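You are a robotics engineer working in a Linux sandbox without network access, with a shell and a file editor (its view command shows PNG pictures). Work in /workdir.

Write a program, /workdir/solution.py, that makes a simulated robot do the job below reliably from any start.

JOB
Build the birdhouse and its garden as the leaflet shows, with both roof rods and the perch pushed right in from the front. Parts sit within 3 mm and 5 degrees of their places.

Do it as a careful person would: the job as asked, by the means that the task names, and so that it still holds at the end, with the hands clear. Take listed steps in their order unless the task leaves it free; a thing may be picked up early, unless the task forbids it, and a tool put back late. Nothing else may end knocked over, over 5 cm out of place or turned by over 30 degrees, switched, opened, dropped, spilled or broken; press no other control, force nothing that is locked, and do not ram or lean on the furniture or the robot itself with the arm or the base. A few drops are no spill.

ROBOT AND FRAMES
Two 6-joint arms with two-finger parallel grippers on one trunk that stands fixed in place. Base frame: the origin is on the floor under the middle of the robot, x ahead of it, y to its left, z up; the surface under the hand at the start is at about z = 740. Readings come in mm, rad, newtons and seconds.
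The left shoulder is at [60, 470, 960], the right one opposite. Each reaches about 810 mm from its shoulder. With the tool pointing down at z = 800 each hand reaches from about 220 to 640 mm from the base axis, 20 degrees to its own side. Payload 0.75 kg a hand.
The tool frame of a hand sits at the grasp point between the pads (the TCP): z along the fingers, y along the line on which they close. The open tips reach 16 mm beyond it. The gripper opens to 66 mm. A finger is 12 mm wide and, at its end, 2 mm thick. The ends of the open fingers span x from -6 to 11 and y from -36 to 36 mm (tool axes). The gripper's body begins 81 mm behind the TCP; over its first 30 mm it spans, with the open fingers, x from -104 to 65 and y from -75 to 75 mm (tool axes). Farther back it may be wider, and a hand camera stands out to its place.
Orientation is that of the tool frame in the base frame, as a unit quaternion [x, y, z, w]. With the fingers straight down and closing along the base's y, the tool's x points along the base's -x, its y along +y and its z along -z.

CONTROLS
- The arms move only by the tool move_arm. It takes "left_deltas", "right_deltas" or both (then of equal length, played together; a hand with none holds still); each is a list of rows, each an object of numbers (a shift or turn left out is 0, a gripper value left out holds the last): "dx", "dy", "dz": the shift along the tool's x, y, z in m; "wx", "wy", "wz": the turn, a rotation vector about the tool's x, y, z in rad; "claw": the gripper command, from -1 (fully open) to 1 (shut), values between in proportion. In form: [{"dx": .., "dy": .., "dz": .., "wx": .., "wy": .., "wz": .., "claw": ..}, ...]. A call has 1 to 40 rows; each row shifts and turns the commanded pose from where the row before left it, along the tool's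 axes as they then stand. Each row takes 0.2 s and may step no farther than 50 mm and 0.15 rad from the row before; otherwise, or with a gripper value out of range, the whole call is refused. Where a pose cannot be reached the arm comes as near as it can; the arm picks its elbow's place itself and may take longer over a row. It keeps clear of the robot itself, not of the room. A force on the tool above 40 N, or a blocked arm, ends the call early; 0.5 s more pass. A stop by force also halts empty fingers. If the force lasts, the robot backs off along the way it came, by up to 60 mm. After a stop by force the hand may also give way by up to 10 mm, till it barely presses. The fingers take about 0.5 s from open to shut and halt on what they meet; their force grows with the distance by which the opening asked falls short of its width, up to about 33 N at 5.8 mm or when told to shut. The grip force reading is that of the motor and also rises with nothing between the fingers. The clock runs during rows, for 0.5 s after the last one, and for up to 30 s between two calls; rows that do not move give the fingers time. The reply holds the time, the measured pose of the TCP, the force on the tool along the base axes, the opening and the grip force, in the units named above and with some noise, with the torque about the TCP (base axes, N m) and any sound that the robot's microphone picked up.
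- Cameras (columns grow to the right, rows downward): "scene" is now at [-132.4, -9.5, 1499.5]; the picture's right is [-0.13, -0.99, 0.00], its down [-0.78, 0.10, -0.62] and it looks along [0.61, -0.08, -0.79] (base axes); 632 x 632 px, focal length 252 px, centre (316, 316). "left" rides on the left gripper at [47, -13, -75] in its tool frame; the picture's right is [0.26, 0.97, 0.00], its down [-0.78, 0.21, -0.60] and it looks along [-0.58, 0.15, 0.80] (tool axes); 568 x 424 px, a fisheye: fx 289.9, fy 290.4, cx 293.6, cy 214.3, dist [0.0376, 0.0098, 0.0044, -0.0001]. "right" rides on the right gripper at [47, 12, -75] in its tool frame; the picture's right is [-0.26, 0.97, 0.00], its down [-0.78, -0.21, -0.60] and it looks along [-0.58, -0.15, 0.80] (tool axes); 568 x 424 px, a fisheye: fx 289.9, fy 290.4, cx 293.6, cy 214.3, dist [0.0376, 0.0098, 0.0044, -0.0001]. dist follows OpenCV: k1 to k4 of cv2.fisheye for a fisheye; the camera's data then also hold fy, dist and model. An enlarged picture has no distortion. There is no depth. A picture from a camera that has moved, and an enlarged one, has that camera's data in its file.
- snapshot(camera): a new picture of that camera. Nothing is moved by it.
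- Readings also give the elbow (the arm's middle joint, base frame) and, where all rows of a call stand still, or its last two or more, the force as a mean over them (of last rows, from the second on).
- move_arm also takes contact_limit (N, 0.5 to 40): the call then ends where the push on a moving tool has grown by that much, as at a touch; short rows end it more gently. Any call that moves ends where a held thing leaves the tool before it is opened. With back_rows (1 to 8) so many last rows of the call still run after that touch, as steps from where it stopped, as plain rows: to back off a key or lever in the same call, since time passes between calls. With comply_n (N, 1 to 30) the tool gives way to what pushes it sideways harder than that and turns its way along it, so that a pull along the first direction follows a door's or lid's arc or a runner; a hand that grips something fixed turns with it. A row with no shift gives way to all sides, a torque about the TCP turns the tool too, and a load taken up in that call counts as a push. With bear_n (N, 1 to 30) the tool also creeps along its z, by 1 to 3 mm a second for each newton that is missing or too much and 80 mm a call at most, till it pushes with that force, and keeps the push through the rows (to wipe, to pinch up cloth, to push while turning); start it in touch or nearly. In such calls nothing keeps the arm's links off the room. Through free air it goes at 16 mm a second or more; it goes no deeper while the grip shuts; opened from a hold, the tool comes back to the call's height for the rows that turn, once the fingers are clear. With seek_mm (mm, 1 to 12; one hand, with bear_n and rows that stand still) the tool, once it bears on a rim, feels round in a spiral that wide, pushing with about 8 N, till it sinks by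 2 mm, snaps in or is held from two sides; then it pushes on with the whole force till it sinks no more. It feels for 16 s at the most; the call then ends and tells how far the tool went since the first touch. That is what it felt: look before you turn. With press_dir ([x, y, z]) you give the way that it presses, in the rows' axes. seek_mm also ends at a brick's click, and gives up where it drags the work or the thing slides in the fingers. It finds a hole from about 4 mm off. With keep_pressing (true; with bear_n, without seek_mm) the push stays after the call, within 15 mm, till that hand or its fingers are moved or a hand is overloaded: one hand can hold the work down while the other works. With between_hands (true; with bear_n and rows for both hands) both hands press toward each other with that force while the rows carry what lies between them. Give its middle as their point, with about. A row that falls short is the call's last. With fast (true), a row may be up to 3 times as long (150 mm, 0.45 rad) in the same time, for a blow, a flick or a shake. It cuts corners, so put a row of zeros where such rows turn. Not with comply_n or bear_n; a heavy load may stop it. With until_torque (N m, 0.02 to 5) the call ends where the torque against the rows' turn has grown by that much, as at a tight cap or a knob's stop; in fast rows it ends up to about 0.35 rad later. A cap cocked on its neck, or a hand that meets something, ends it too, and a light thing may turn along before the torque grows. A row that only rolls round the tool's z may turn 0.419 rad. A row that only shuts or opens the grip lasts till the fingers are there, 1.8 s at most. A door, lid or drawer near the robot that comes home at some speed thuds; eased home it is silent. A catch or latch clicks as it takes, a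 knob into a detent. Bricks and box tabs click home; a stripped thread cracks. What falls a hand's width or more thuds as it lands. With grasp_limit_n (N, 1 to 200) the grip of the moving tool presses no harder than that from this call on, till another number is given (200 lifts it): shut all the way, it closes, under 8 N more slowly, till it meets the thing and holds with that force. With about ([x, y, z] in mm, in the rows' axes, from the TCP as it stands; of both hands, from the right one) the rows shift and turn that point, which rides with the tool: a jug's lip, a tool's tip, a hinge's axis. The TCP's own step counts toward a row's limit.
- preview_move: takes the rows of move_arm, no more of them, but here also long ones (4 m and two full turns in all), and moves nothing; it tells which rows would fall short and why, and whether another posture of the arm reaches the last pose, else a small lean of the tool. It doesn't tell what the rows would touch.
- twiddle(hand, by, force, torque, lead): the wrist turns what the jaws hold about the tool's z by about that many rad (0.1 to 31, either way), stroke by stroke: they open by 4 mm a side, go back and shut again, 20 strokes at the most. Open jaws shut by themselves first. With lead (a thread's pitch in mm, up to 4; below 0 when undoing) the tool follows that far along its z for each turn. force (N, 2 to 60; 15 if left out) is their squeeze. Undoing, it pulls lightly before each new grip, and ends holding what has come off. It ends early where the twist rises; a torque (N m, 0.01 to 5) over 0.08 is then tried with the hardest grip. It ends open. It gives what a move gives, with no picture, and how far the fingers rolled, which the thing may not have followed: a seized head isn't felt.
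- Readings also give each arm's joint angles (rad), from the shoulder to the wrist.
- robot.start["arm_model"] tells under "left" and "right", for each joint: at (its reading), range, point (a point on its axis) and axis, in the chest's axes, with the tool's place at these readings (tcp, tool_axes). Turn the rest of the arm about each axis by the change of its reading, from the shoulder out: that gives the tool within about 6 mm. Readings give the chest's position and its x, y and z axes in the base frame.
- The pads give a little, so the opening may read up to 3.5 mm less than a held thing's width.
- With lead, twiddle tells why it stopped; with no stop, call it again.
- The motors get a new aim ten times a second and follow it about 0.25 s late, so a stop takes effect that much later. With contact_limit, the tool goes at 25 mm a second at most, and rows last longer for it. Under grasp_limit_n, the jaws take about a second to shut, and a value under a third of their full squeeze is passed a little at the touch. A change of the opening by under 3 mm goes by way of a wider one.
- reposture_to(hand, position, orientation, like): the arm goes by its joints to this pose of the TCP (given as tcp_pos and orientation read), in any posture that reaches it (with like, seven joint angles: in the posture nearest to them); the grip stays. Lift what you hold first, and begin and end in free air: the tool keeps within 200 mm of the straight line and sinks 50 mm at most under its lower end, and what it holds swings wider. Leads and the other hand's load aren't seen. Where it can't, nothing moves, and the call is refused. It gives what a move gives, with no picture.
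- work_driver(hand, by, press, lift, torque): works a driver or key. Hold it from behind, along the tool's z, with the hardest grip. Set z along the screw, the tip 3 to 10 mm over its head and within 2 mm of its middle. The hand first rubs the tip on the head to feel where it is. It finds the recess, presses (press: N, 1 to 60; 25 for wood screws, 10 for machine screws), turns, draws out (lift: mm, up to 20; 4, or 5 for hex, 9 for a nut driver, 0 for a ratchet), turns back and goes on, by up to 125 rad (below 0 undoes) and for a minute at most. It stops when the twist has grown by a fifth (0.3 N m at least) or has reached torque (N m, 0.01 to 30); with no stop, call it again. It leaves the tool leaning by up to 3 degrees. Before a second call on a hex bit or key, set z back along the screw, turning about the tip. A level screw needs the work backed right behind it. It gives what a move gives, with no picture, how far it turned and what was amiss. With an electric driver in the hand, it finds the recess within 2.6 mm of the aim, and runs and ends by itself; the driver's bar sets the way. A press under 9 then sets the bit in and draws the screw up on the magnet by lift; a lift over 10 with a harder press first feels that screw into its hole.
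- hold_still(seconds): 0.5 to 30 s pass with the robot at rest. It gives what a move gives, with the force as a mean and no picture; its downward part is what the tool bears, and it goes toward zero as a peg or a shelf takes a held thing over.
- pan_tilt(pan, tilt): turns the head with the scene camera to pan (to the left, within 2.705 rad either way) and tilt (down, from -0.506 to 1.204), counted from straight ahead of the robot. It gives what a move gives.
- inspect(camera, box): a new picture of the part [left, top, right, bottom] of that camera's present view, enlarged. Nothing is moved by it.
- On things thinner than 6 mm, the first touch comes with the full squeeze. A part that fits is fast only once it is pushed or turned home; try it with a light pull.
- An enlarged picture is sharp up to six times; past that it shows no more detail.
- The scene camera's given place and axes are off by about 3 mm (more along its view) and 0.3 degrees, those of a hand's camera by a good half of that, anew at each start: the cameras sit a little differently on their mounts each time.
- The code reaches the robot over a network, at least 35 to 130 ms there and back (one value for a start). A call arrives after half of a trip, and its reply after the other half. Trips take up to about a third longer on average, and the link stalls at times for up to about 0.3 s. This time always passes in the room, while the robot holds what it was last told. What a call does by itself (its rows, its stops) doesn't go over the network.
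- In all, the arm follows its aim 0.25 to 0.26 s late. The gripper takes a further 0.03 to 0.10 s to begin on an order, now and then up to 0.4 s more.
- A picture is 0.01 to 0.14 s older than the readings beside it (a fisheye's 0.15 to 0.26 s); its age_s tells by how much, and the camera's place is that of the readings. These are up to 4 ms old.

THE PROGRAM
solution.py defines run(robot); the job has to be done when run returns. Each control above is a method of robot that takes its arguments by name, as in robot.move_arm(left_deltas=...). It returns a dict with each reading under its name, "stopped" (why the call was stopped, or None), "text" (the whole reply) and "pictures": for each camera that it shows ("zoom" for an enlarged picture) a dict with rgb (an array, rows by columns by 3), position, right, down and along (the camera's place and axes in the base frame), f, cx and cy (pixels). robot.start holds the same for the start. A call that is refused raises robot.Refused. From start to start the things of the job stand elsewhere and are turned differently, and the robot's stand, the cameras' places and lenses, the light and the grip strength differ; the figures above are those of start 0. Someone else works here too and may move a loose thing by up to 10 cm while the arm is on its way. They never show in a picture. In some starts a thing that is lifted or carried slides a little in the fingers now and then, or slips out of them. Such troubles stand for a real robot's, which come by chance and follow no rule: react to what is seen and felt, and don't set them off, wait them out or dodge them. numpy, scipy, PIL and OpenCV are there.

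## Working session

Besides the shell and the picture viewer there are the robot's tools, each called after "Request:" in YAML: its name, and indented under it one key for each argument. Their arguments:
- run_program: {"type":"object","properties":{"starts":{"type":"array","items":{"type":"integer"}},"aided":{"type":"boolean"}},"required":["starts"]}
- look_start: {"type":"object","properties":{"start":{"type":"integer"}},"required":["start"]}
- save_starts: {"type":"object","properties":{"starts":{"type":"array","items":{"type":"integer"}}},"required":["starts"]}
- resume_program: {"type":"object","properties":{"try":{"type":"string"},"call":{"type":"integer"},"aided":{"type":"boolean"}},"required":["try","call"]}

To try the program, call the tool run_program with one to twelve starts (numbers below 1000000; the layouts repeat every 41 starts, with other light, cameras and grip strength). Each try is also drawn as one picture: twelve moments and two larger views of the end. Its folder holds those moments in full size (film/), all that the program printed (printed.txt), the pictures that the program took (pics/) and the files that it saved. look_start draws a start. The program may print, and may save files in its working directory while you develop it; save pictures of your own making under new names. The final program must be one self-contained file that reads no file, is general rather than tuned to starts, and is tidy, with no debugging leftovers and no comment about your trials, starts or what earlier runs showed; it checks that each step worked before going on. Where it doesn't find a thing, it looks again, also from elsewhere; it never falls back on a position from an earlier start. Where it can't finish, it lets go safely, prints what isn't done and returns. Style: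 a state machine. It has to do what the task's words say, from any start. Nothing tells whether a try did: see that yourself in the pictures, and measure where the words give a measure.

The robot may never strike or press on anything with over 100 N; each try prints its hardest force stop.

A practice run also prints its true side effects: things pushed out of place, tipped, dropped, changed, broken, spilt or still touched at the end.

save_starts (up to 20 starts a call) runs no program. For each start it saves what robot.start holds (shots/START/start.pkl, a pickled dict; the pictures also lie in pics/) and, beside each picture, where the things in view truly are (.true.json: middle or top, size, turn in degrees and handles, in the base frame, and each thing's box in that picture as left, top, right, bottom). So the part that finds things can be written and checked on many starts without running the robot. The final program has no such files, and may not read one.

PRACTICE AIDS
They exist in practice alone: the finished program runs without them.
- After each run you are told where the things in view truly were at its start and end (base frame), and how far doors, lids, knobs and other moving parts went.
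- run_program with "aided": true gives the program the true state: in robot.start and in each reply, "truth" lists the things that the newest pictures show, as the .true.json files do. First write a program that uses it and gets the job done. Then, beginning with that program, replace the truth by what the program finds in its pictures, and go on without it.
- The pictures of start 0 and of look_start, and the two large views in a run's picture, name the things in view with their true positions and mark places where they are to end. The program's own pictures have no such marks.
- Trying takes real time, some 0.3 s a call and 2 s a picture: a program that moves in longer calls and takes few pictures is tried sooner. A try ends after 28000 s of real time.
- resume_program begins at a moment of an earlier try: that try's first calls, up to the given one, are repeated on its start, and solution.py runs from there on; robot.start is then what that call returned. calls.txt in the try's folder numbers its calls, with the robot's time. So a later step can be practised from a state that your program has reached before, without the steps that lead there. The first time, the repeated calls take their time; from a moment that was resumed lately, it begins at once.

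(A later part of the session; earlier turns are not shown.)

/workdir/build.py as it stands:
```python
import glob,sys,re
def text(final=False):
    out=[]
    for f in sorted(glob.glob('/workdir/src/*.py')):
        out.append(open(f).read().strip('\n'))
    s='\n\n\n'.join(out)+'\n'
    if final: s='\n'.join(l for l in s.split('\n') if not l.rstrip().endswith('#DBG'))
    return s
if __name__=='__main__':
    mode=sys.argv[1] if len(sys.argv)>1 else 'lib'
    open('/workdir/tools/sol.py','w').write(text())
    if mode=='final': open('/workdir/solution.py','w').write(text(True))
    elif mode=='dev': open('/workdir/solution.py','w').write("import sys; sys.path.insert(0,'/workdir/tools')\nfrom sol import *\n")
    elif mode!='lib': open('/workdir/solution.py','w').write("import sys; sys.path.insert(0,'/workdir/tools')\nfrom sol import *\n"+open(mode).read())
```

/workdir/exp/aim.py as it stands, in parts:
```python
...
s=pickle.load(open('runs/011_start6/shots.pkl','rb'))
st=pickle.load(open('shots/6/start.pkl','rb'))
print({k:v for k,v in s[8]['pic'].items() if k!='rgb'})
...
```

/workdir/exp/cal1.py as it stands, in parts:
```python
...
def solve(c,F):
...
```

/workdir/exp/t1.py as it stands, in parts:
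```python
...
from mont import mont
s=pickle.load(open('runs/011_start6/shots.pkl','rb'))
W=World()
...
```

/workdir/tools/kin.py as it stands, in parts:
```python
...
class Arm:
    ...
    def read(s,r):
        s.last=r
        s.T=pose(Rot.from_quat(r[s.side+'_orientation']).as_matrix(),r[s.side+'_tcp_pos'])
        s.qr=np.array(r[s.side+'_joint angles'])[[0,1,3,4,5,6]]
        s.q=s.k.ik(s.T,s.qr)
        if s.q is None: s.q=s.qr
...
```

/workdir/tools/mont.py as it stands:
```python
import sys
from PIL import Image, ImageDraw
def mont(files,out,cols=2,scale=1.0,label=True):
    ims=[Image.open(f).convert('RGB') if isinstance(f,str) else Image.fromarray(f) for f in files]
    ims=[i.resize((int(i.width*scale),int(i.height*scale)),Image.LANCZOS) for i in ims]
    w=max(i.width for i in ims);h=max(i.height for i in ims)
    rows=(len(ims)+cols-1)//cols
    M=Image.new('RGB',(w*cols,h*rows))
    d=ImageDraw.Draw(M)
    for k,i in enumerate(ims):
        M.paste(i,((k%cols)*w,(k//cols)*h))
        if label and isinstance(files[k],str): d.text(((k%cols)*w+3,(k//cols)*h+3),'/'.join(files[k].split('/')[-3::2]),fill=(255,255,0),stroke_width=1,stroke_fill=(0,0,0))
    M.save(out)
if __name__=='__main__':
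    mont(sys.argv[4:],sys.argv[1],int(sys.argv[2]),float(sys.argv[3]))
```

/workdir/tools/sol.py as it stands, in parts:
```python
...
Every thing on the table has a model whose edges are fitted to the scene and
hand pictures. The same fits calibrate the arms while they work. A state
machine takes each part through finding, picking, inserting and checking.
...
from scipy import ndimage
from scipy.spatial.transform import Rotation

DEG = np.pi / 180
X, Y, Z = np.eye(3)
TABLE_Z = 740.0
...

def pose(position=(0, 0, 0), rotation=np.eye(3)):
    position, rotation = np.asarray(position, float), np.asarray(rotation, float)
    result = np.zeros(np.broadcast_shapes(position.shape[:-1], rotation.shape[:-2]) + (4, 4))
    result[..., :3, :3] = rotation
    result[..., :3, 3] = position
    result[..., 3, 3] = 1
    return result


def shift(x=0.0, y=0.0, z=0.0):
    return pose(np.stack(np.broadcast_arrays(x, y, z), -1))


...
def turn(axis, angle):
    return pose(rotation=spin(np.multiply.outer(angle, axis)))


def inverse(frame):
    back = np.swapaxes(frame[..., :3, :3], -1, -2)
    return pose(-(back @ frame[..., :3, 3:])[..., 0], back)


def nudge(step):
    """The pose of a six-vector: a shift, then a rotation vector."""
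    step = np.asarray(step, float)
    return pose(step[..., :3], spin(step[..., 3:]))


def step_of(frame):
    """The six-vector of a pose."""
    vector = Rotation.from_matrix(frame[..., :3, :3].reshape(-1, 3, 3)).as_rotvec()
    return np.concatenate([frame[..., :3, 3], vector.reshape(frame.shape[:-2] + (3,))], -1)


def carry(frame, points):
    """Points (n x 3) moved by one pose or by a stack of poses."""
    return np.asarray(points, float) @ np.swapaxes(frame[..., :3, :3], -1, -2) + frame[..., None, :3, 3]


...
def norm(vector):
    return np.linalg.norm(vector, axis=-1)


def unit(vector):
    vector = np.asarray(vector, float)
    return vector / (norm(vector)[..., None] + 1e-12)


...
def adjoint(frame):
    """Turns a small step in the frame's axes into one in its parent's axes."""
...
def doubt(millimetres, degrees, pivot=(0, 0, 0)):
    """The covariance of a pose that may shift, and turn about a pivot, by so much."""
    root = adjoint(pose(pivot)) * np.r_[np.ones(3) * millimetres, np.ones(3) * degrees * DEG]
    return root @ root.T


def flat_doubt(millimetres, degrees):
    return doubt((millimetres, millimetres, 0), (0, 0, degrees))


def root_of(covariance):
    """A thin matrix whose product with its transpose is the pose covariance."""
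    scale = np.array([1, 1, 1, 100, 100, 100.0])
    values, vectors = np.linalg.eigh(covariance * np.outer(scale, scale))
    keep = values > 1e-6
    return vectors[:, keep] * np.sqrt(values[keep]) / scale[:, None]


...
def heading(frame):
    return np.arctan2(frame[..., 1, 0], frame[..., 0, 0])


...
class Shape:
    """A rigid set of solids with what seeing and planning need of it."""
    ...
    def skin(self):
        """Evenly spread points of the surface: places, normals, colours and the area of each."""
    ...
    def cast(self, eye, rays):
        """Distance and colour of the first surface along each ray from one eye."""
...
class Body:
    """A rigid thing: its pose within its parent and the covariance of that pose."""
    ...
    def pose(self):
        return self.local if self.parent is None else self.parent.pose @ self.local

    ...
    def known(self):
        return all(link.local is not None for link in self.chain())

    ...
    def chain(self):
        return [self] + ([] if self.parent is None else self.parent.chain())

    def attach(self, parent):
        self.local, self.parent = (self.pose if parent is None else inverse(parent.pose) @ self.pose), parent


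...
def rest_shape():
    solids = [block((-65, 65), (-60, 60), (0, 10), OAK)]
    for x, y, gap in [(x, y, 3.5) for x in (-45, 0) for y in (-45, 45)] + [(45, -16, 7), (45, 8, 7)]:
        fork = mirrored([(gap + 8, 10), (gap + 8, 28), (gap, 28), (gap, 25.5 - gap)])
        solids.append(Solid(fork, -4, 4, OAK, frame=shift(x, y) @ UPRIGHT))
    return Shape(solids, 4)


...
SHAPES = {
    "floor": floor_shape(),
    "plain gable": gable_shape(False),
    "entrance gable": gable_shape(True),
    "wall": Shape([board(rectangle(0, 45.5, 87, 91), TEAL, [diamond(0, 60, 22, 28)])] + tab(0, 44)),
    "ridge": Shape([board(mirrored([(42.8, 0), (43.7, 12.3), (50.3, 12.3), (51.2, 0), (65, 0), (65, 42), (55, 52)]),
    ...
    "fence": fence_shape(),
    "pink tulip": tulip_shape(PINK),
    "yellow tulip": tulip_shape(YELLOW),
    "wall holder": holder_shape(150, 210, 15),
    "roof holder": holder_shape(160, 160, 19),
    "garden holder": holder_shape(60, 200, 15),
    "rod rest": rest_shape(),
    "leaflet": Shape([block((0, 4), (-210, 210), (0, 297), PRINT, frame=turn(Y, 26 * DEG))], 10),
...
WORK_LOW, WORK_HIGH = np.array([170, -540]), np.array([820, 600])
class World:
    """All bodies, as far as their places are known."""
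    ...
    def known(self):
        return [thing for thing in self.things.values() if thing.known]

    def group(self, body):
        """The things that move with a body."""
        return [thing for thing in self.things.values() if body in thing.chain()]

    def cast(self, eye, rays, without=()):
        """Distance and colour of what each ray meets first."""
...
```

View /workdir/v/a.png

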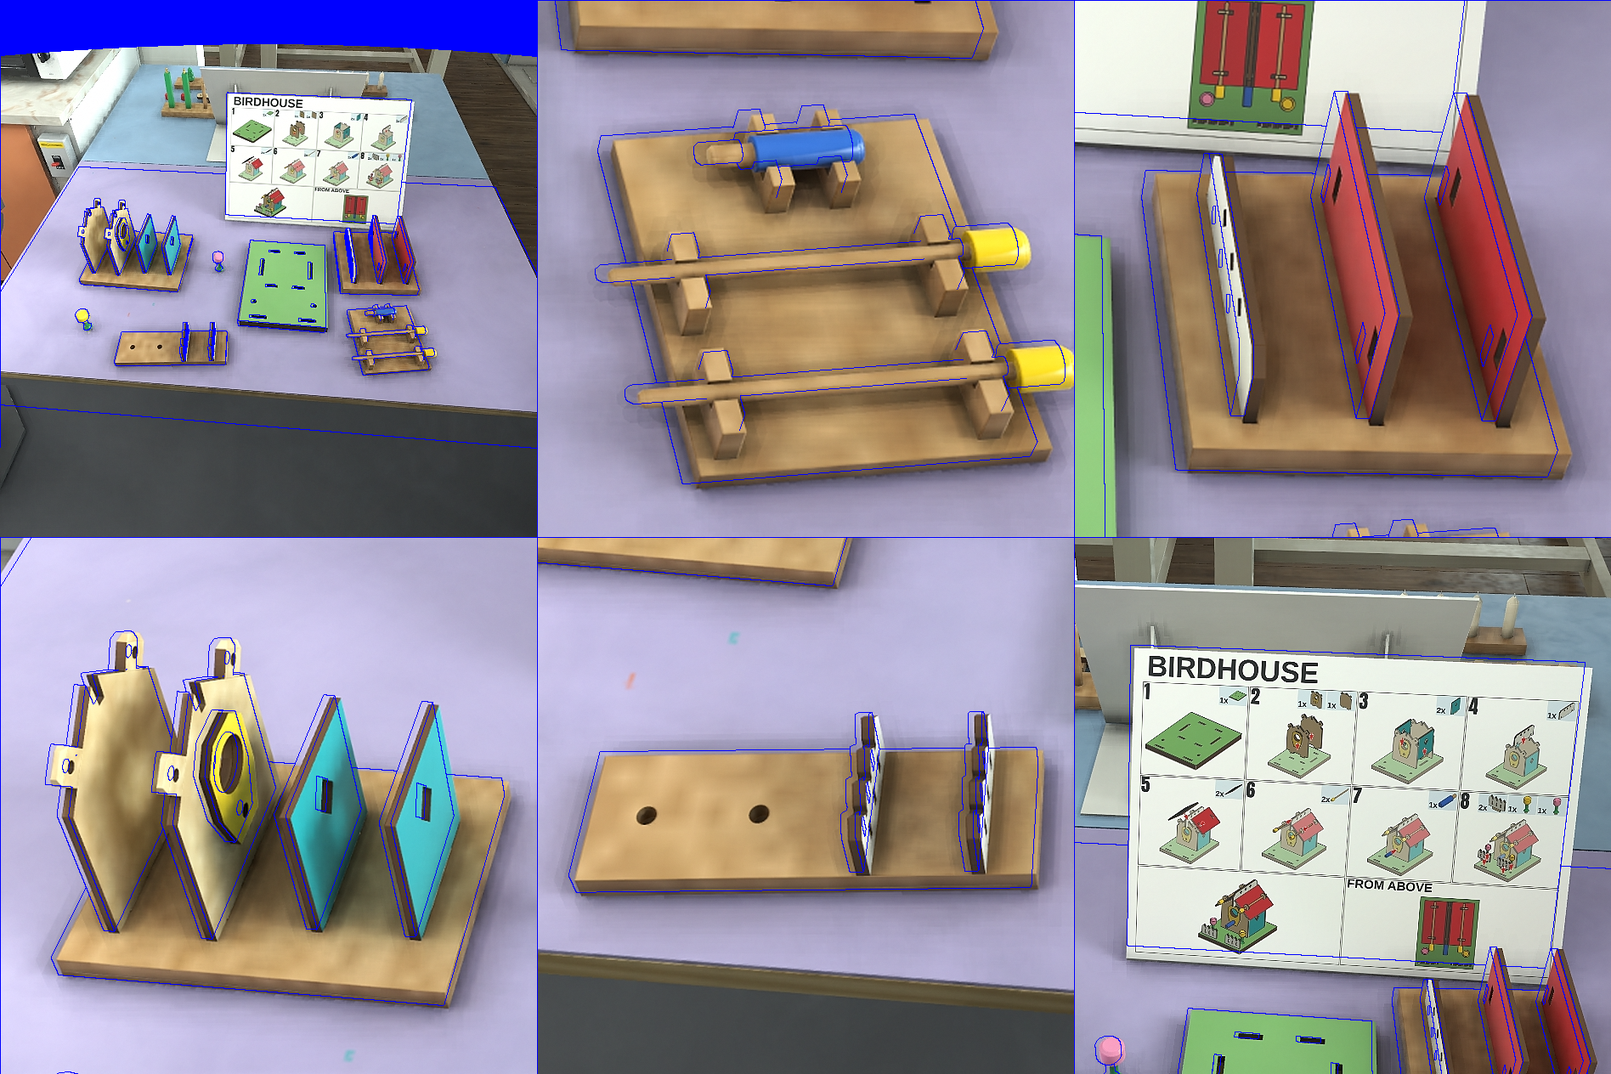

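```bash
cd /workdir && cat > src/d_vision.py <<'EOF'
# ---------------------------------------------------------------- seeing

# Each paint in good light, and how much darker and brighter it may look.
PAINTS = {ROBOT: ((58, 59, 59), 0.1, 1.7), CLOTH: ((180, 174, 208), 0.4, 1.5), LAWN: ((144, 203, 126), 0.3, 1.45),
          BURNT: ((95, 69, 53), 0.1, 1.35), BIRCH: ((215, 195, 142), 0.35, 1.45), OAK: ((190, 155, 108), 0.45, 1.45),
          TEAL: ((66, 190, 195), 0.25, 1.45), RED: ((185, 65, 66), 0.35, 1.55), WHITE: ((235, 237, 227), 0.4, 1.3),
          YELLOW: ((250, 218, 56), 0.35, 1.35), BLUE: ((61, 115, 207), 0.3, 1.5), PINK: ((245, 160, 192), 0.4, 1.35),
          LEAF: ((58, 150, 84), 0.25, 1.4), PRINT: ((240, 245, 237), 0.55, 1.3)}


def colour_table():
    """How well each colour, at 64 levels a channel, passes for each paint: 0 to 1."""
    def chroma(rgb):
        level = np.log(rgb + 20.0)
        return level - level.mean(-1, keepdims=True), level.mean(-1)

    tint, light = chroma(np.indices((64, 64, 64), np.float32).reshape(3, -1).T * 4 + 2)
    table = np.zeros((len(tint), len(PAINTS) + 1), np.float32)
    for paint, (rgb, darkest, brightest) in PAINTS.items():
        for gain in np.geomspace(darkest, brightest, 12):
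            own_tint, own_light = chroma(np.minimum(np.array(rgb) * gain, 255))
            error, depth = tint - own_tint, norm(own_tint)
            along = error @ unit(own_tint)
            misfit = (((error ** 2).sum(1) - along ** 2) / (0.045 + 0.13 * depth) ** 2
                      + (along / (0.045 + 0.27 * depth)) ** 2 + ((light - own_light) / 0.15) ** 2)
            table[:, paint] = np.maximum(table[:, paint], (1 + misfit / 5) ** -3)
    return np.minimum(1.4 * table / (table.max(1, keepdims=True) + 0.03), 1)


COLOUR_TABLE = colour_table()


def picture_pose(picture):
    rotation = Rotation.from_matrix(np.c_[picture["right"], picture["down"], picture["along"]])
    return pose(picture["position"], rotation.as_matrix())


class Camera(Body):
    """A camera with its lens and its colour cast."""

    def __init__(self, name, picture, parent, local):
        super().__init__(name, None, parent, local)
        self.lens = picture
        self.size = np.array(picture["rgb"].shape[1::-1])
        self.balance = np.ones(3, np.float32)
        self.find_balance(picture)

    def find_balance(self, picture):
        """Sets the gains that give the tablecloth its own colour."""
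        table = np.array([(x, y, TABLE_Z) for x in range(280, 640, 8) for y in range(-420, 480, 8)])
        spots = self.pixels(carry(inverse(picture_pose(picture)), table)).astype(int)
        spots = spots[((spots >= 0) & (spots < self.size)).all(1)]
        rgb = cv2.blur(picture["rgb"], (3, 3))[spots[:, 1], spots[:, 0]] + 1.0
        ratio = rgb / PAINTS[CLOTH][0]
        ratio /= ratio.mean(1, keepdims=True)
        cloth = (np.abs(ratio - 1).max(1) < 0.16) & (rgb.min(1) > 100) & (rgb.max(1) < 252)
        if cloth.sum() > 100:
            self.balance = (1 / np.median(ratio[cloth], 0)).astype(np.float32)

    def pixels(self, points):
        """Where points of the camera's frame lie in its plain picture."""
        lens = self.lens
        if "dist" in lens:
            off = norm(points[..., :2]) + 1e-9
            angle = np.minimum(np.arctan2(off, points[..., 2]), 1.5)
            flat = points[..., :2] * (angle * np.polyval([*lens["dist"][::-1], 1], angle ** 2) / off)[..., None]
        else:
            flat = points[..., :2] / np.maximum(points[..., 2:], 1)
        return flat * (lens["f"], lens.get("fy", lens["f"])) + (lens["cx"], lens["cy"])

    def box(self, points, margin):
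        """The square of the plain picture around these points, with a margin in mm."""
        local = carry(inverse(self.pose), points)
        spots, rim = self.pixels(local), (margin * self.lens["f"] / norm(local))[:, None]
        low, high = np.clip((spots - rim).min(0), 0, self.size), np.clip((spots + rim).max(0), 0, self.size)
        half = np.clip(np.max(high - low), self.size[0] / 7, self.size[1]) / 2
        middle = np.clip((low + high) / 2, half, self.size - half)
        return [float(value) for value in (*(middle - half), *(middle + half))]


class View:
    """An enlarged picture, which has no distortion, and the camera that took it."""

    def __init__(self, picture, camera):
        self.camera, self.focal = camera, picture["f"]
        self.centre = np.array([picture["cx"], picture["cy"]]) - 0.5
        self.size = np.array(picture["rgb"].shape[1::-1])
        self.rgb = cv2.GaussianBlur(picture["rgb"].astype(np.float32), (0, 0), 0.8)
        self.raw = picture["rgb"]  #DBG
        balanced = np.where(self.rgb > 251, 255, np.minimum(self.rgb * camera.balance, 255))
        self.codes = (balanced / 4).astype(np.int32) @ np.array([4096, 64, 1], np.int32)

    def pixels(self, local):
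        return local[..., :2] / np.maximum(local[..., 2:], 1) * self.focal + self.centre

    def inside(self, pixels, margin=0):
        return ((pixels >= margin) & (pixels <= self.size - 1 - margin)).all(-1)

    def rays(self, pixels):
        return unit(np.c_[(pixels - self.centre) / self.focal, np.ones(len(pixels))] @ self.camera.pose[:3, :3].T)

    def likeness(self, pixels, paints):
        """How well the picture passes for these paints at these pixels."""
        cells = np.clip(np.rint(pixels), 0, self.size - 1).astype(int)
        return COLOUR_TABLE[self.codes[cells[..., 1], cells[..., 0]], paints]

    def colours(self, pixels):
        return cv2.remap(self.rgb, pixels.astype(np.float32), None, cv2.INTER_LINEAR, borderMode=cv2.BORDER_REPLICATE)


class Edges:
    """The points on things' edges that a view should show, with the paints on their two sides."""

    def __init__(self, world, view, things):
        self.view = view
        to_camera = inverse(view.camera.pose)
        found = []
        for index, thing in enumerate(things):
            shape, frame = thing.shape, to_camera @ thing.pose
            points = carry(frame, shape.edge_points)
            facing = (shape.edge_normals * (points @ frame[:3, :3])[:, None]).sum(2) < 0
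            sharp = shape.edge_contrast | (shape.edge_normals.prod(1).sum(1) < 0.8)
            keep = ((facing[:, 0] != facing[:, 1]) | (facing[:, 0] & sharp)) & (points[:, 2] > 25)
            keep &= view.inside(view.pixels(points), 5)
            points, steps = points[keep], shape.edge_steps[keep] @ frame[:3, :3].T
            along = view.pixels(points + steps / 2) - view.pixels(points - steps / 2)
            keep = np.diff(np.floor(np.cumsum(np.minimum(norm(along) / 5, 1))), prepend=0) > 0
            found.append((points[keep], unit(along[keep])[:, ::-1] * (1, -1), np.full(keep.sum(), index)))
        points, normals, owners = (np.concatenate(column) for column in zip(*found))
        pixels, distance = view.pixels(points), norm(points)
        probes = pixels[:, None] + normals[:, None] * np.array([-3, -0.05, 0.05, 3])[:, None]
        depth, paint = (values.reshape(-1, 4) for values in
                        world.cast(view.camera.pose[:3, 3], view.rays(probes.reshape(-1, 2))))
        keep = (np.abs(depth[:, 1:3].min(1) - distance) < 1) & (paint[:, 0] == paint[:, 1]) & (paint[:, 2] == paint[:, 3])
        keep &= (paint[:, 1] != paint[:, 2]) | (np.abs(depth[:, 1] - depth[:, 2]) > 4)
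        self.points, self.pixels, self.normals = points[keep], pixels[keep], normals[keep]
        self.owners, self.paints = owners[keep], paint[keep, 1:3]
        self.tolerance = np.hypot(0.55, 0.13 * view.focal / self.points[:, 2])

    def slopes(self, body, things):
        """Pixels that each point moves across its edge for a small step of the body."""
        sign = np.array([body in thing.chain() for thing in things], int) - (body in self.view.camera.chain())
        depth = self.points[:, 2:]
        push = np.c_[self.normals, -(self.normals * self.points[:, :2] / depth).sum(1)] * self.view.focal / depth
        step = adjoint(inverse(self.view.camera.pose) @ body.pose)
        return sign[self.owners, None] * np.c_[push, np.cross(self.points, push)] @ step

    def candidates(self, reach, most=5):
        """Offsets and merits of the likeliest edges in the picture across each point."""
        if not len(reach):
            return np.zeros((0, most)), np.zeros((0, most))
        view, limit = self.view, int(reach.max()) + 3
        offsets = np.arange(-limit, limit + 1)
        line = self.pixels[:, None] + self.normals[:, None] * offsets[:, None]
        aside = (self.normals[:, ::-1] * (1, -1))[:, None]
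        before, on, after = view.colours(line - aside), view.colours(line), view.colours(line + aside)
        mean = (before + on + after) / 3
        rise = norm(mean[:, 2:] - mean[:, :-2])
        low, top, high = rise[:, :-2], rise[:, 1:-1], rise[:, 2:]
        row, column = np.nonzero((top > low) & (top >= high) & (top > 4) & (np.abs(offsets[2:-2]) <= reach[:, None]))
        low, top, high = low[row, column], top[row, column], high[row, column]
        offset = offsets[column + 2] + (low - high) / (low - 2 * top + high) / 2
        contrast = (top / (mean[row, column + 2].mean(1) + 50)) ** 2
        askew = norm(after[row, column + 2] - before[row, column + 2]) / top
        merit = contrast / (contrast + 0.006) * np.exp(-(askew / 0.5) ** 2)
        for side, sign in enumerate((-1, 1)):
            spot = self.pixels[row] + self.normals[row] * (offset + 2.4 * sign)[:, None]
            own, other = self.paints[row, side], self.paints[row, 1 - side]
            unlike = (1 - view.likeness(spot, other)) * np.where(own == NOTHING, 1, 0.35)
            merit *= 0.15 + 0.85 * np.maximum(view.likeness(spot, own), unlike)
        merits, places = np.zeros((2, len(reach), len(offsets)))
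        merits[row, column], places[row, column] = merit, offset
        best = np.argsort(-merits, 1)[:, :most]
        return np.take_along_axis(places, best, 1), np.take_along_axis(merits, best, 1)


RANDOM = np.random.default_rng(0)
POINT_WEIGHT, CLUTTER = 0.15, 0.06


def climb(slopes, places, merits, widths, states):
    """Robust least squares from several states at once, for each set of tolerances in turn."""
    for width in widths:
        gaps = places - (states @ slopes.T)[..., None]
        pull = merits * np.exp(-0.5 * (gaps / width[:, None]) ** 2)
        support = pull.sum(2)
        scores = POINT_WEIGHT * np.log1p(support / CLUTTER).sum(1) - (states ** 2).sum(1) / 2
        scale = POINT_WEIGHT / (support + CLUTTER) / width ** 2
        information = (slopes.T * (scale * support)[:, None]) @ slopes + np.eye(slopes.shape[1])
        force = (scale * (pull * gaps).sum(2)) @ slopes - states
        states = states + np.linalg.solve(information, force[..., None])[..., 0]
    best = np.argmax(scores)
    return states[best], information[best], support[best]


def fit(world, views, things, doubts):
    """Moves the bodies in `doubts`, each within its covariance, till the things' edges match the views.

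    The bodies are settled in the order given. Each gets its new covariance; each thing gets the
    number of its edge points that should show (seen) and the share of them that do (match).
    """
    note("fit", world, views, things, doubts)  #DBG
    roots = {body: root_of(covariance) for body, covariance in doubts.items()}
    origins = {body: body.local for body in doubts}
    ends = np.cumsum([root.shape[1] for root in roots.values()])
    blocks = [slice(end - root.shape[1], end) for end, root in zip(ends, roots.values())]
    state, spread = np.zeros(ends[-1]), np.eye(ends[-1])
    for attempt in range(5):
        edges = [Edges(world, view, things) for view in views]
        slopes = [np.hstack([edge.slopes(body, things) @ root for body, root in roots.items()]) for edge in edges]
        places, merits = (np.vstack(column) for column in zip(*[
            edge.candidates(np.minimum(3 * norm(slope @ spread) + 7, 70)) for edge, slope in zip(edges, slopes)]))
        slopes, tolerance = np.vstack(slopes), np.concatenate([edge.tolerance for edge in edges])
        places += (slopes @ state)[:, None]
        before = state.copy()
        for block in blocks if attempt == 0 else []:
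            own, later = norm(slopes[:, block]), norm(slopes[:, block.stop:])
            states = np.tile(state[:block.stop], (14 if own.max(initial=0) > 2.5 else 1, 1))
            states[1:, block] = RANDOM.normal(size=states[1:, block].shape)
            widths = [np.sqrt(tolerance ** 2 + later ** 2 + (share * own) ** 2) for share in 0.7 ** np.arange(1, 12)]
            state[:block.stop] = climb(slopes[:, :block.stop], places, merits, widths, states)[0]
        widths = [tolerance * factor for factor in (3, 2.3, 1.7, 1.3, 1, 1, 1)]
        state, information, support = climb(slopes, places, merits, widths, state[None])
        spread = np.linalg.cholesky(np.linalg.inv(information))
        for (body, root), block in zip(roots.items(), blocks):
            body.local = origins[body] @ nudge(root @ state[block])
            body.covariance = root @ spread[block] @ (root @ spread[block]).T
        if np.abs(slopes @ (state - before) / tolerance).max(initial=0) < 3:
            break
    owners = np.concatenate([edge.owners for edge in edges])
    worth = np.concatenate([np.where(edge.paints[:, 0] == edge.paints[:, 1], 0.3, 1) for edge in edges])
    for index, thing in enumerate(things):
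        own = owners == index
        thing.seen = worth[own].sum()
        thing.match = (worth * np.minimum(support / 0.3, 1))[own].sum() / max(thing.seen, 1)
    note("fitted", world, views, things, doubts, edges, support, state, blocks)  #DBG


class Search:
    """Scores poses of a body by the colours that one view shows where the things' surfaces would lie."""

    CELL = 3

    def __init__(self, world, view, body, things):
        self.world, self.view, self.body, self.things = world, view, body, things
        self.eye = view.camera.pose[:3, 3]
        self.cells = np.stack(np.meshgrid(*[np.arange(0, n + self.CELL, self.CELL) for n in view.size]), -1)
        depth, paint = world.cast(self.eye, view.rays(self.cells.reshape(-1, 2)), things)
        self.depth, self.paint = depth.reshape(self.cells.shape[:2]), paint.reshape(self.cells.shape[:2])
        self.explained = np.full(self.depth.shape, 0.4)
        for paint in np.unique(self.paint):
            area = ndimage.binary_dilation(self.paint == paint)
            likeness = 0.8 if paint == PRINT else view.likeness(self.cells, paint)
            self.explained = np.maximum(self.explained, area * likeness)

    def surface(self, count):
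        """So many points of the things' surfaces, as in Shape.skin, in the body's frame."""
        found = []
        for thing in self.things:
            frame = inverse(self.body.pose) @ thing.pose
            points, normals, paints, areas = thing.shape.skin()
            found.append((carry(frame, points), normals @ frame[:3, :3].T, paints, areas))
        columns = [np.concatenate(column) for column in zip(*found)]
        keep = RANDOM.permutation(len(columns[0]))[:count]
        return [column[keep] for column in columns]

    def scores(self, poses, surface):
        """For each pose the matching area that it adds to the picture, and the area that it shows."""
        view = self.view
        points, normals, paints, areas = surface
        if self.body in view.camera.chain():
            poses = self.body.pose @ inverse(poses) @ self.body.pose
        frames = inverse(view.camera.pose) @ poses
        local = carry(frames, points)
        pixels, distance = view.pixels(local), norm(local)
        column, row = np.moveaxis(np.rint(np.clip(pixels, 0, view.size - 1) / self.CELL).astype(int), -1, 0)
        facing = np.maximum(-(normals @ np.swapaxes(frames[:, :3, :3], 1, 2) * local).sum(2), 0) / distance
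        shown = areas * facing * view.inside(pixels) * (distance < self.depth[row, column] + 8) * (local[..., 2] > 20)
        return (shown * (view.likeness(pixels, paints) - self.explained[row, column])).sum(1), shown.sum(1)

    def unhidden(self, frame, surface):
        """The part of the surface that the things do not hide from each other at this pose."""
        if self.body not in self.view.camera.chain():
            self.body.put(frame)
        way = carry(self.body.pose, surface[0]) - self.eye
        others = [body for body in self.world.known() + self.world.links if body not in self.things]
        keep = self.world.cast(self.eye, unit(way), others)[0] > norm(way) - 3
        return [column[keep] for column in surface]

    def best(self, poses, covariance, leads=4):
        """Improves the best of the poses by random steps; gives them with their scores, best first."""
        surface, root = self.surface(400), root_of(covariance)
        scores = np.concatenate([self.scores(part, surface)[0] for part in np.array_split(poses, len(poses) // 500 + 1)])
        surface, results = self.surface(1500), []
        for _ in range(leads):
            frame = poses[np.argmax(scores)]
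            steps = step_of(inverse(frame) @ poses)
            scores[(norm(steps[:, :3]) < 25) & (norm(steps[:, 3:]) < 0.5)] = -np.inf
            for share in 0.72 ** np.arange(8):
                trials = frame @ nudge(np.vstack([np.zeros(6), RANDOM.normal(size=(70, root.shape[1])) @ root.T * share]))
                gains, shown = self.scores(trials, self.unhidden(frame, surface))
                frame = trials[np.argmax(gains)]
            results.append((gains.max(), gains.max() / (0.6 * shown[np.argmax(gains)] + 1), frame))
        return sorted(results, key=lambda result: -result[0])

    def guesses(self, stances, count=2500):
        """Poses, turned at random from the stances, that put a painted point on a pixel of its colour."""
        points, _, paints, _ = self.surface(1500)
        bright = [paint for paint in np.unique(paints) if paint not in (BURNT, OAK, LEAF)] or [OAK]
        spots = self.eye + self.view.rays(self.cells.reshape(-1, 2)) * self.depth.reshape(-1, 1)
        near = ((spots[:, :2] > WORK_LOW) & (spots[:, :2] < WORK_HIGH + (150, 0))).all(1)
        found = []
        for paint in bright:
            gain = np.maximum(self.view.likeness(self.cells, paint) - self.explained, 0).ravel() ** 3 * near + 1e-9
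            number = count // len(bright)
            rays = self.view.rays(self.cells.reshape(-1, 2)[RANDOM.choice(len(gain), number, p=gain / gain.sum())])
            poses = turn(Z, RANDOM.uniform(-np.pi, np.pi, number)) @ RANDOM.choice(stances, number)
            marks = (poses[:, :3, :3] @ RANDOM.choice(points[paints == paint], number)[..., None])[..., 0] + poses[:, :3, 3]
            found.append(pose(self.eye + rays * ((marks[:, 2] - self.eye[2]) / rays[:, 2])[:, None] - marks) @ poses)
        return np.concatenate(found)
EOF
python3 - <<'EOF'
import re
p='/workdir/src/b_shapes.py';s=open(p).read()
s=s.replace('''    def attach(self, parent):
        self.local, self.parent = (self.pose if parent is None else inverse(parent.pose) @ self.pose), parent
''','''    def put(self, frame):
        self.local = frame if self.parent is None else inverse(self.parent.pose) @ frame

    def attach(self, parent):
        frame, self.parent = self.pose, parent
        self.put(frame)
''')
open(p,'w').write(s)
p='/workdir/src/a_geometry.py';s=open(p).read()
s=s.replace('''from scipy.spatial.transform import Rotation
''','''from scipy.spatial.transform import Rotation
from dbg import note, log  #DBG
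''')
open(p,'w').write(s)
EOF
cat > tools/dbg.py <<'EOF'
import os,pickle,time,numpy as np,cv2,io
S=dict(n=0,dir='dbg',dump=True,echo=False,t0=time.time(),last=None,draw=True,clock=0.0)
np.set_printoptions(precision=2,suppress=True,linewidth=200)
def fmt(a):
    if isinstance(a,(float,np.floating)): return '%.2f'%a
    return str(a)
def log(*a):
    s='[%4.0f %4.0f] '%(time.time()-S['t0'],S['clock'])+' '.join(fmt(x) for x in a)
    if S['echo']: print(s)
    else:
        with open('log.txt','a') as f: f.write(s+'\n')
class P(pickle.Pickler):
    def persistent_id(s,o):
        import sol
        if isinstance(o,sol.Shape):
            for k,v in sol.SHAPES.items():
                if v is o: return k
    def reducer_override(s,o):
        import sol
        if isinstance(o,sol.View):
            return mkview,(cv2.imencode('.jpg',o.raw,[cv2.IMWRITE_JPEG_QUALITY,97,cv2.IMWRITE_JPEG_SAMPLING_FACTOR,cv2.IMWRITE_JPEG_SAMPLING_FACTOR_444])[1],o.focal,o.centre,o.camera)
        if isinstance(o,sol.Camera): o.lens={k:v for k,v in o.lens.items() if k!='rgb'}
        return NotImplemented
def mkview(j,f,c,cam):
    import sol
    return sol.View(dict(rgb=cv2.imdecode(j,1),f=f,cx=c[0]+.5,cy=c[1]+.5),cam)
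class U(pickle.Unpickler):
    def persistent_load(s,k):
        import sol
        return sol.SHAPES[k]
def load(f): return U(open(f,'rb')).load()
def save(f,o):
    with open(f,'wb') as h: P(h).dump(o)
def overlay(views,edges,support):
    ims=[];k=0
    for v,e in zip(views,edges):
        im=v.raw.copy()
        for p,n,s in zip(e.pixels,e.normals,support[k:k+len(e.pixels)]):
            t=n[::-1]*(1,-1)*1.2
            cv2.line(im,tuple(np.round((p-t)*16).astype(int)),tuple(np.round((p+t)*16).astype(int)),(0,0,255) if s>0.25 else (255,0,255) if s>0.08 else (255,0,0),1,cv2.LINE_AA,4)
        k+=len(e.pixels); ims.append(cv2.resize(im,(568,568),interpolation=cv2.INTER_AREA) if im.shape[:2]!=(568,568) else im)
    return np.hstack(ims)
def note(what,*a):
    import sol
    os.makedirs(S['dir'],exist_ok=True)
    if what=='fit':
        S['n']+=1;S['t']=time.process_time();S['before']={b:b.local for b in a[3]}
        if S['dump']: save('%s/%03d.pkl'%(S['dir'],S['n']),a)
    elif what=='fitted':
        world,views,things,doubts,edges,support,state,blocks=a
        mv=[]
        for b,bl in zip(doubts,blocks):
            d=sol.step_of(sol.inverse(S['before'][b])@b.local)
            if sol.norm(state[bl])>1.5 or sol.norm(d[:3])>1: mv.append('%s %.1fmm %.1fd (%.1fs)'%(b.name,sol.norm(d[:3]),sol.norm(d[3:])/sol.DEG,sol.norm(state[bl])))
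        log('  fit %d %.1fs'%(S['n'],time.process_time()-S['t']),' '.join('%s %d/%d%%'%(t.name,t.seen,t.match*100) for t in things if t.seen>0),'| moved',', '.join(mv))
        if S['draw']:
            im=overlay(views,edges,support);cv2.putText(im,str(S['n']),(4,16),0,0.6,(255,255,0),2);S['last']=im
            if S['dump']: cv2.imwrite('%s/%03d.jpg'%(S['dir'],S['n']),im[...,::-1],[cv2.IMWRITE_JPEG_QUALITY,90])
    elif what=='save': save('%s/%s.pkl'%(S['dir'],a[0]),a[1])
    elif what=='row':
        with open('%s/%s.rows'%(S['dir'],a[0]),'ab') as f: pickle.dump(a[1],f)
    elif what=='clock': S['clock']=a[0]
def rows(f):
    out=[]
    with open(f,'rb') as h:
        while True:
            try: out.append(pickle.load(h))
            except EOFError: return out
EOF
cat > exp/t2.py <<'EOF'
import sys,time; sys.path.insert(0,'tools')
t=time.time()
from sol import *
print(time.time()-t)
import pickle,dbg
dbg.S.update(echo=True,dump=False,dir='/tmp/dbg')
from mont import mont
s=pickle.load(open('runs/011_start6/shots.pkl','rb'))
st=pickle.load(open('shots/6/start.pkl','rb'))
W=World()
cam=Camera('scene',st['pictures']['scene'],None,picture_pose(st['pictures']['scene']))
print(cam.balance)
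V=[View(s[i]['pic'],cam) for i in range(7)]
for n,zs in (('leaflet',[740]),('floor',[758]),('wall holder',[740]),('roof holder',[740]),('rod rest',[740]),('garden holder',[740]),('pink tulip',[748]),('yellow tulip',[748]),('perch',[765,756,746])):
    t=time.time();b=W[n];b.local=np.eye(4)
    se=Search(W,V[0],b,W.group(b));r=se.best(se.guesses(shift(z=zs)),flat_doubt(b.shape.radius/10,10))
    print(n,'%.1fs'%(time.time()-t),[(int(a),round(float(c),2),f[:3,3].round().tolist(),int(heading(f)/DEG)) for a,c,f in r])
    b.put(r[0][2])
ims=[]
for i,n in ((1,'rod rest'),(2,'roof holder'),(3,'wall holder'),(4,'garden holder'),(5,'leaflet'),(6,'floor')):
    d={W[n]:flat_doubt(4,2)}
    for b in W.group(W[n])[1:]: d[b]=doubt(0.5,1)
    th=W.group(W[n])
    if i==1: th.append(W['perch']);d[W['perch']]=doubt(3,5)
    fit(W,[V[i]],th,d);ims.append(dbg.S['last']);print(W[n].pose[:3,3],heading(W[n].pose)/DEG)
mont(ims,'v/a.png',3,1)
EOF
python3 build.py && python3 exp/t2.py
```

```text
1.2200560569763184
[1.   1.   0.99]
leaflet 0.3s [(49806, 0.9, [972.0, -110.0, 740.0], 159), (47528, 0.85, [900.0, -21.0, 740.0], 177), (47173, 0.84, [894.0, -19.0, 740.0], -179), (46735, 0.83, [906.0, -61.0, 740.0], 178)]
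floor 0.3s [(16559, 0.96, [456.0, 2.0, 758.0], -90), (16527, 0.96, [456.0, 2.0, 758.0], -90), (16214, 0.94, [456.0, 2.0, 758.0], 89), (16185, 0.93, [456.0, 1.0, 758.0], 87)]
wall holder 0.5s [(10224, 0.85, [496.0, 329.0, 740.0], -1), (4792, 0.43, [947.0, -497.0, 740.0], -134), (4691, 0.43, [945.0, -513.0, 740.0], -136), (4622, 0.43, [946.0, -499.0, 740.0], -134)]
roof holder 0.4s [(8842, 0.88, [528.0, -191.0, 740.0], 3), (8782, 0.87, [527.0, -191.0, 740.0], 3), (4319, 0.47, [537.0, -191.0, 740.0], -85), (2673, 0.25, [530.0, -196.0, 740.0], 89)]
rod rest 0.4s [(7719, 0.9, [342.0, -195.0, 740.0], 9), (7705, 0.9, [342.0, -195.0, 740.0], 9), (7680, 0.9, [342.0, -195.0, 740.0], 9), (5916, 0.72, [338.0, -197.0, 740.0], -81)]
garden holder 0.5s [(6593, 0.92, [291.0, 206.0, 740.0], 5), (6540, 0.92, [290.0, 206.0, 740.0], 4), (5004, 0.69, [291.0, 205.0, 740.0], -173), (4975, 0.69, [290.0, 205.0, 740.0], -174)]
pink tulip 0.3s [(387, 0.81, [484.0, 148.0, 748.0], -17), (382, 0.81, [484.0, 148.0, 748.0], 48), (313, 0.58, [811.0, -133.0, 748.0], 131), (305, 0.58, [809.0, -132.0, 748.0], -148)]
yellow tulip 0.2s [(298, 0.67, [321.0, 380.0, 748.0], -118), (295, 0.66, [321.0, 380.0, 748.0], 106), (291, 0.65, [322.0, 380.0, 748.0], 17), (283, 0.62, [322.0, 380.0, 748.0], -74)]
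perch 0.3s [(430, 0.86, [868.0, -528.0, 746.0], 166), (428, 0.85, [871.0, -529.0, 746.0], 168), (414, 0.83, [880.0, -514.0, 765.0], 169), (412, 0.83, [902.0, -528.0, 746.0], 174)]
[   4    0]   fit 1 0.1s rod rest 145/84% first rod 71/72% second rod 79/68% | moved 
[ 342.3  -195.82  740.  ] 8.933685849096348
[   4    0]   fit 2 0.1s roof holder 103/89% ridge 147/90% first roof panel 210/95% second roof panel 213/98% | moved roof holder 1.6mm 0.5d (0.5s)
[ 526.43 -191.32  740.  ] 3.2389445696727526
[   4    0]   fit 3 0.3s wall holder 103/97% plain gable 221/94% entrance gable 343/96% second wall 162/97% first wall 166/99% | moved wall holder 1.1mm 0.4d (0.3s)
[497.38 329.14 740.  ] -1.4399414740976724
[   4    0]   fit 4 0.1s garden holder 108/96% first fence 120/97% second fence 143/99% | moved 
[290.49 205.62 740.  ] 5.275288147776622
[   4    0]   fit 5 0.0s leaflet 98/10% | moved leaflet 1.8mm 0.8d (0.6s)
[ 972.49 -111.44  740.  ] 159.91014430061293
[   5    0]   fit 6 0.0s floor 464/92% | moved floor 1.4mm 0.1d (0.4s)
[455.09   2.7  758.  ] -90.77204702104635
```

View /workdir/v/a.png

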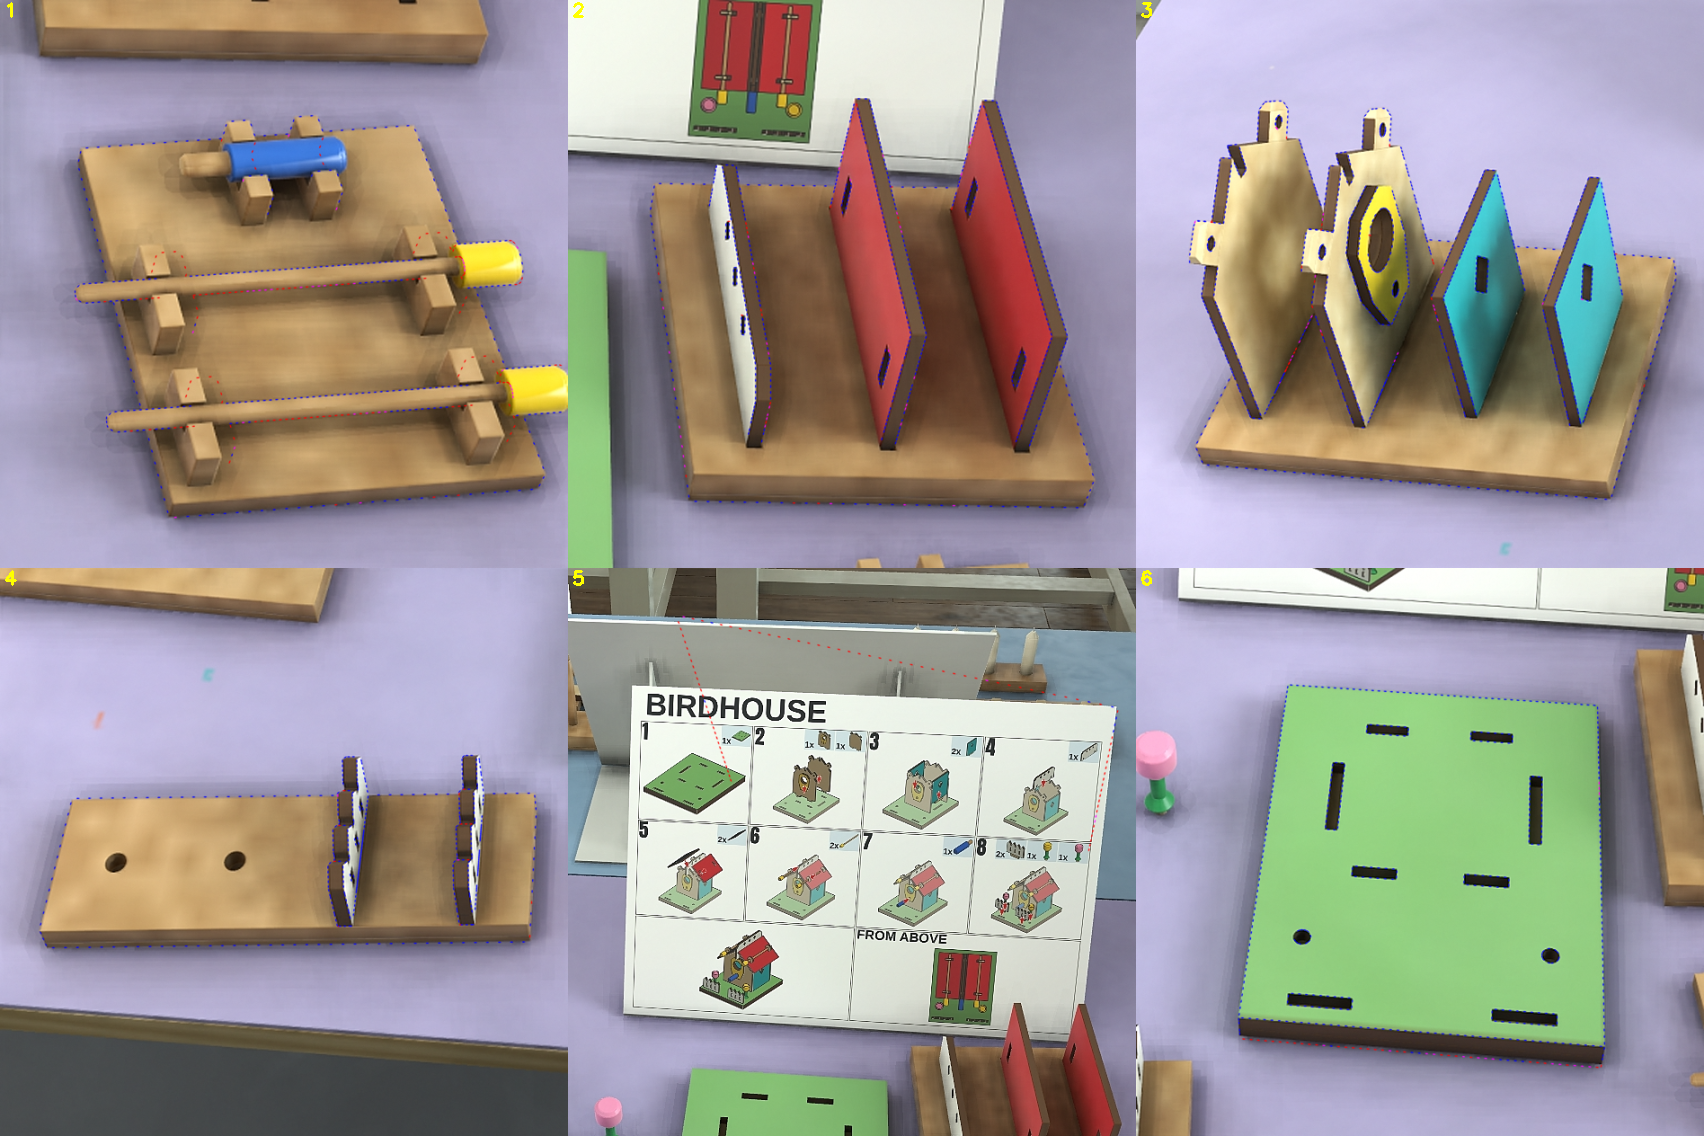

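```bash
cd /workdir && sed -i 's/for y in (-45, 45)\]/for y in (-42, 50)]/' src/b_shapes.py && cat >> tools/dbg.py <<'EOF'
def wire(W,v,scale=1.0):
    import sol
    n=(v.size*scale).astype(int)
    u=np.stack(np.meshgrid(np.arange(n[0]),np.arange(n[1])),-1).reshape(-1,2)
    d,k=W.cast(v.camera.pose[:3,3],v.rays((u+1.0)/scale-.5));k=k.reshape(n[::-1]);d=np.minimum(d.reshape(n[::-1]),3000)
    im=cv2.resize(v.raw,tuple(n),interpolation=cv2.INTER_CUBIC)
    e=(k!=np.roll(k,1,0))|(k!=np.roll(k,1,1))|(cv2.Laplacian(d,-1)>d/v.focal/scale*0.7)
    im[e]=(im[e]*0.4+np.array((0,0,150))).astype(np.uint8);return im
EOF
cat > exp/t3.py <<'EOF'
import sys,time; sys.path.insert(0,'tools')
from sol import *
import pickle,dbg
dbg.S.update(echo=True,dump=False,dir='/tmp/dbg')
from mont import mont
s=pickle.load(open('runs/011_start6/shots.pkl','rb'))
st=pickle.load(open('shots/6/start.pkl','rb'))
W=World()
for n,(x,y,z,a) in {'floor':(455,2.7,758,-90.8),'wall holder':(497.4,329,740,-1.4),'roof holder':(526.4,-191.3,740,3.2),'garden holder':(290.5,205.6,740,5.3),'rod rest':(342.3,-195.8,740,8.9),'pink tulip':(484,148,748,0),'yellow tulip':(321,380,748,0),'perch':(384,-176,765,9),'leaflet':(650,-52,740,0)}.items():
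    W[n].local=shift(x,y,z)@turn(Z,a*DEG)
cam=Camera('scene',st['pictures']['scene'],None,picture_pose(st['pictures']['scene']))
V=[View(s[i]['pic'],cam) for i in range(7)]
th=W.group(W['rod rest'])+[W['perch']]
d={W['rod rest']:flat_doubt(1,1),**{b:doubt(1.5,1) for b in th[1:]}}
fit(W,[V[1]],th,d)
HV=[];D={}
for i in (8,10,12):
    hand=Body('hand%d'%i,None,None,s[i]['right'][0]);hc=Camera('right',st['pictures']['right'],hand,inverse(hand.pose)@picture_pose(s[i]['pic']))
    v=View(s[i]['pic'],hc);HV.append(v);t=time.time()
    se=Search(W,v,hand,W.known());C=doubt(20,4)
    r=se.best(hand.pose@nudge(RANDOM.normal(size=(1500,6))@root_of(C).T),C/4)
    print(time.time()-t,[(int(a),round(float(c),2),step_of(inverse(hand.pose)@f)) for a,c,f in r])
    hand.put(r[0][2]);fit(W,[v],W.known(),{hand:doubt(5,2)});print(step_of(inverse(s[i]['right'][0])@hand.pose));D[hand]=doubt(2,1)
fit(W,HV+[V[1]],W.known(),{**D,**d})
for b in th[1:]: print(b.name,step_of(inverse(W['rod rest'].pose)@b.pose))
mont([dbg.wire(W,v,1.5) for v in HV]+[dbg.wire(W,V[5],1.35)],'v/a.png',2,1)
EOF
python3 build.py && python3 exp/t3.py
```

```text
[   1    0]   fit 1 0.1s rod rest 148/87% first rod 74/71% second rod 84/67% perch 45/74% | moved perch 2.6mm 0.7d (1.9s)
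0.5185811519622803 [(1729, 0.83, array([ 9.63,  2.76, -3.18,  0.1 , -0.08,  0.05])), (1713, 0.8, array([ 4.04, -3.29, -8.28,  0.03,  0.01,  0.02])), (1656, 0.8, array([  0.98,   3.35, -11.17,   0.04,   0.07,   0.01])), (1546, 0.72, array([-10.82, -15.14, -10.42,   0.08,   0.09,  -0.09]))]
[   2    0]   fit 2 0.1s floor 61/0% roof holder 63/78% rod rest 122/76% ridge 29/99% first roof panel 15/71% second roof panel 9/100% first rod 71/78% second rod 88/63% perch 32/63% | moved hand8 9.9mm 9.6d (5.2s)
[ 3.06 -4.59 -2.78 -0.03  0.01  0.01]
0.504767894744873 [(1286, 0.91, array([  2.27,   3.03, -15.65,  -0.06,  -0.06,  -0.02])), (1278, 0.9, array([ -9.29,  -1.98, -14.81,  -0.11,   0.02,  -0.04])), (1211, 0.85, array([  8.1 ,   1.07, -19.42,  -0.08,  -0.04,   0.08])), (997, 0.79, array([  1.06,  25.98, -18.67,   0.14,  -0.01,  -0.1 ]))]
[   2    0]   fit 3 0.1s floor 55/82% roof holder 36/83% rod rest 153/71% ridge 9/100% first roof panel 23/96% first rod 68/66% second rod 62/83% perch 47/64% | moved hand10 11.2mm 4.0d (3.0s)
[ -7.05   5.6  -10.03  -0.04   0.01  -0.01]
0.5146176815032959 [(1272, 0.91, array([  0.9 , -10.13, -11.79,  -0.06,   0.  ,  -0.05])), (1268, 0.9, array([ -1.32,  -9.72, -14.54,  -0.05,   0.01,  -0.09])), (1268, 0.9, array([ -3.62,  -3.61, -11.24,  -0.01,   0.09,  -0.02])), (1103, 0.78, array([ -5.06,  -8.21, -13.77,  -0.05,   0.04,   0.18]))]
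[   3    0]   fit 4 0.1s rod rest 128/68% first rod 53/51% second rod 77/77% perch 64/86% | moved hand12 12.9mm 5.9d (3.9s)
[-4.11 -4.48 -1.28  0.01  0.04  0.01]
[   3    0]   fit 5 1.0s floor 119/38% roof holder 143/81% rod rest 562/75% ridge 37/100% first roof panel 38/87% second roof panel 9/100% first rod 273/79% second rod 316/79% perch 190/75% | moved first rod 1.4mm 0.2d (1.0s), second rod 1.3mm 0.4d (0.9s)
first rod [-44.48 -50.34  24.61  -0.     0.01   0.  ]
second rod [  0.66 -50.35  24.61  -0.     0.01   0.  ]
perch [45.74 15.14 24.55  0.02  0.01  0.  ]
```

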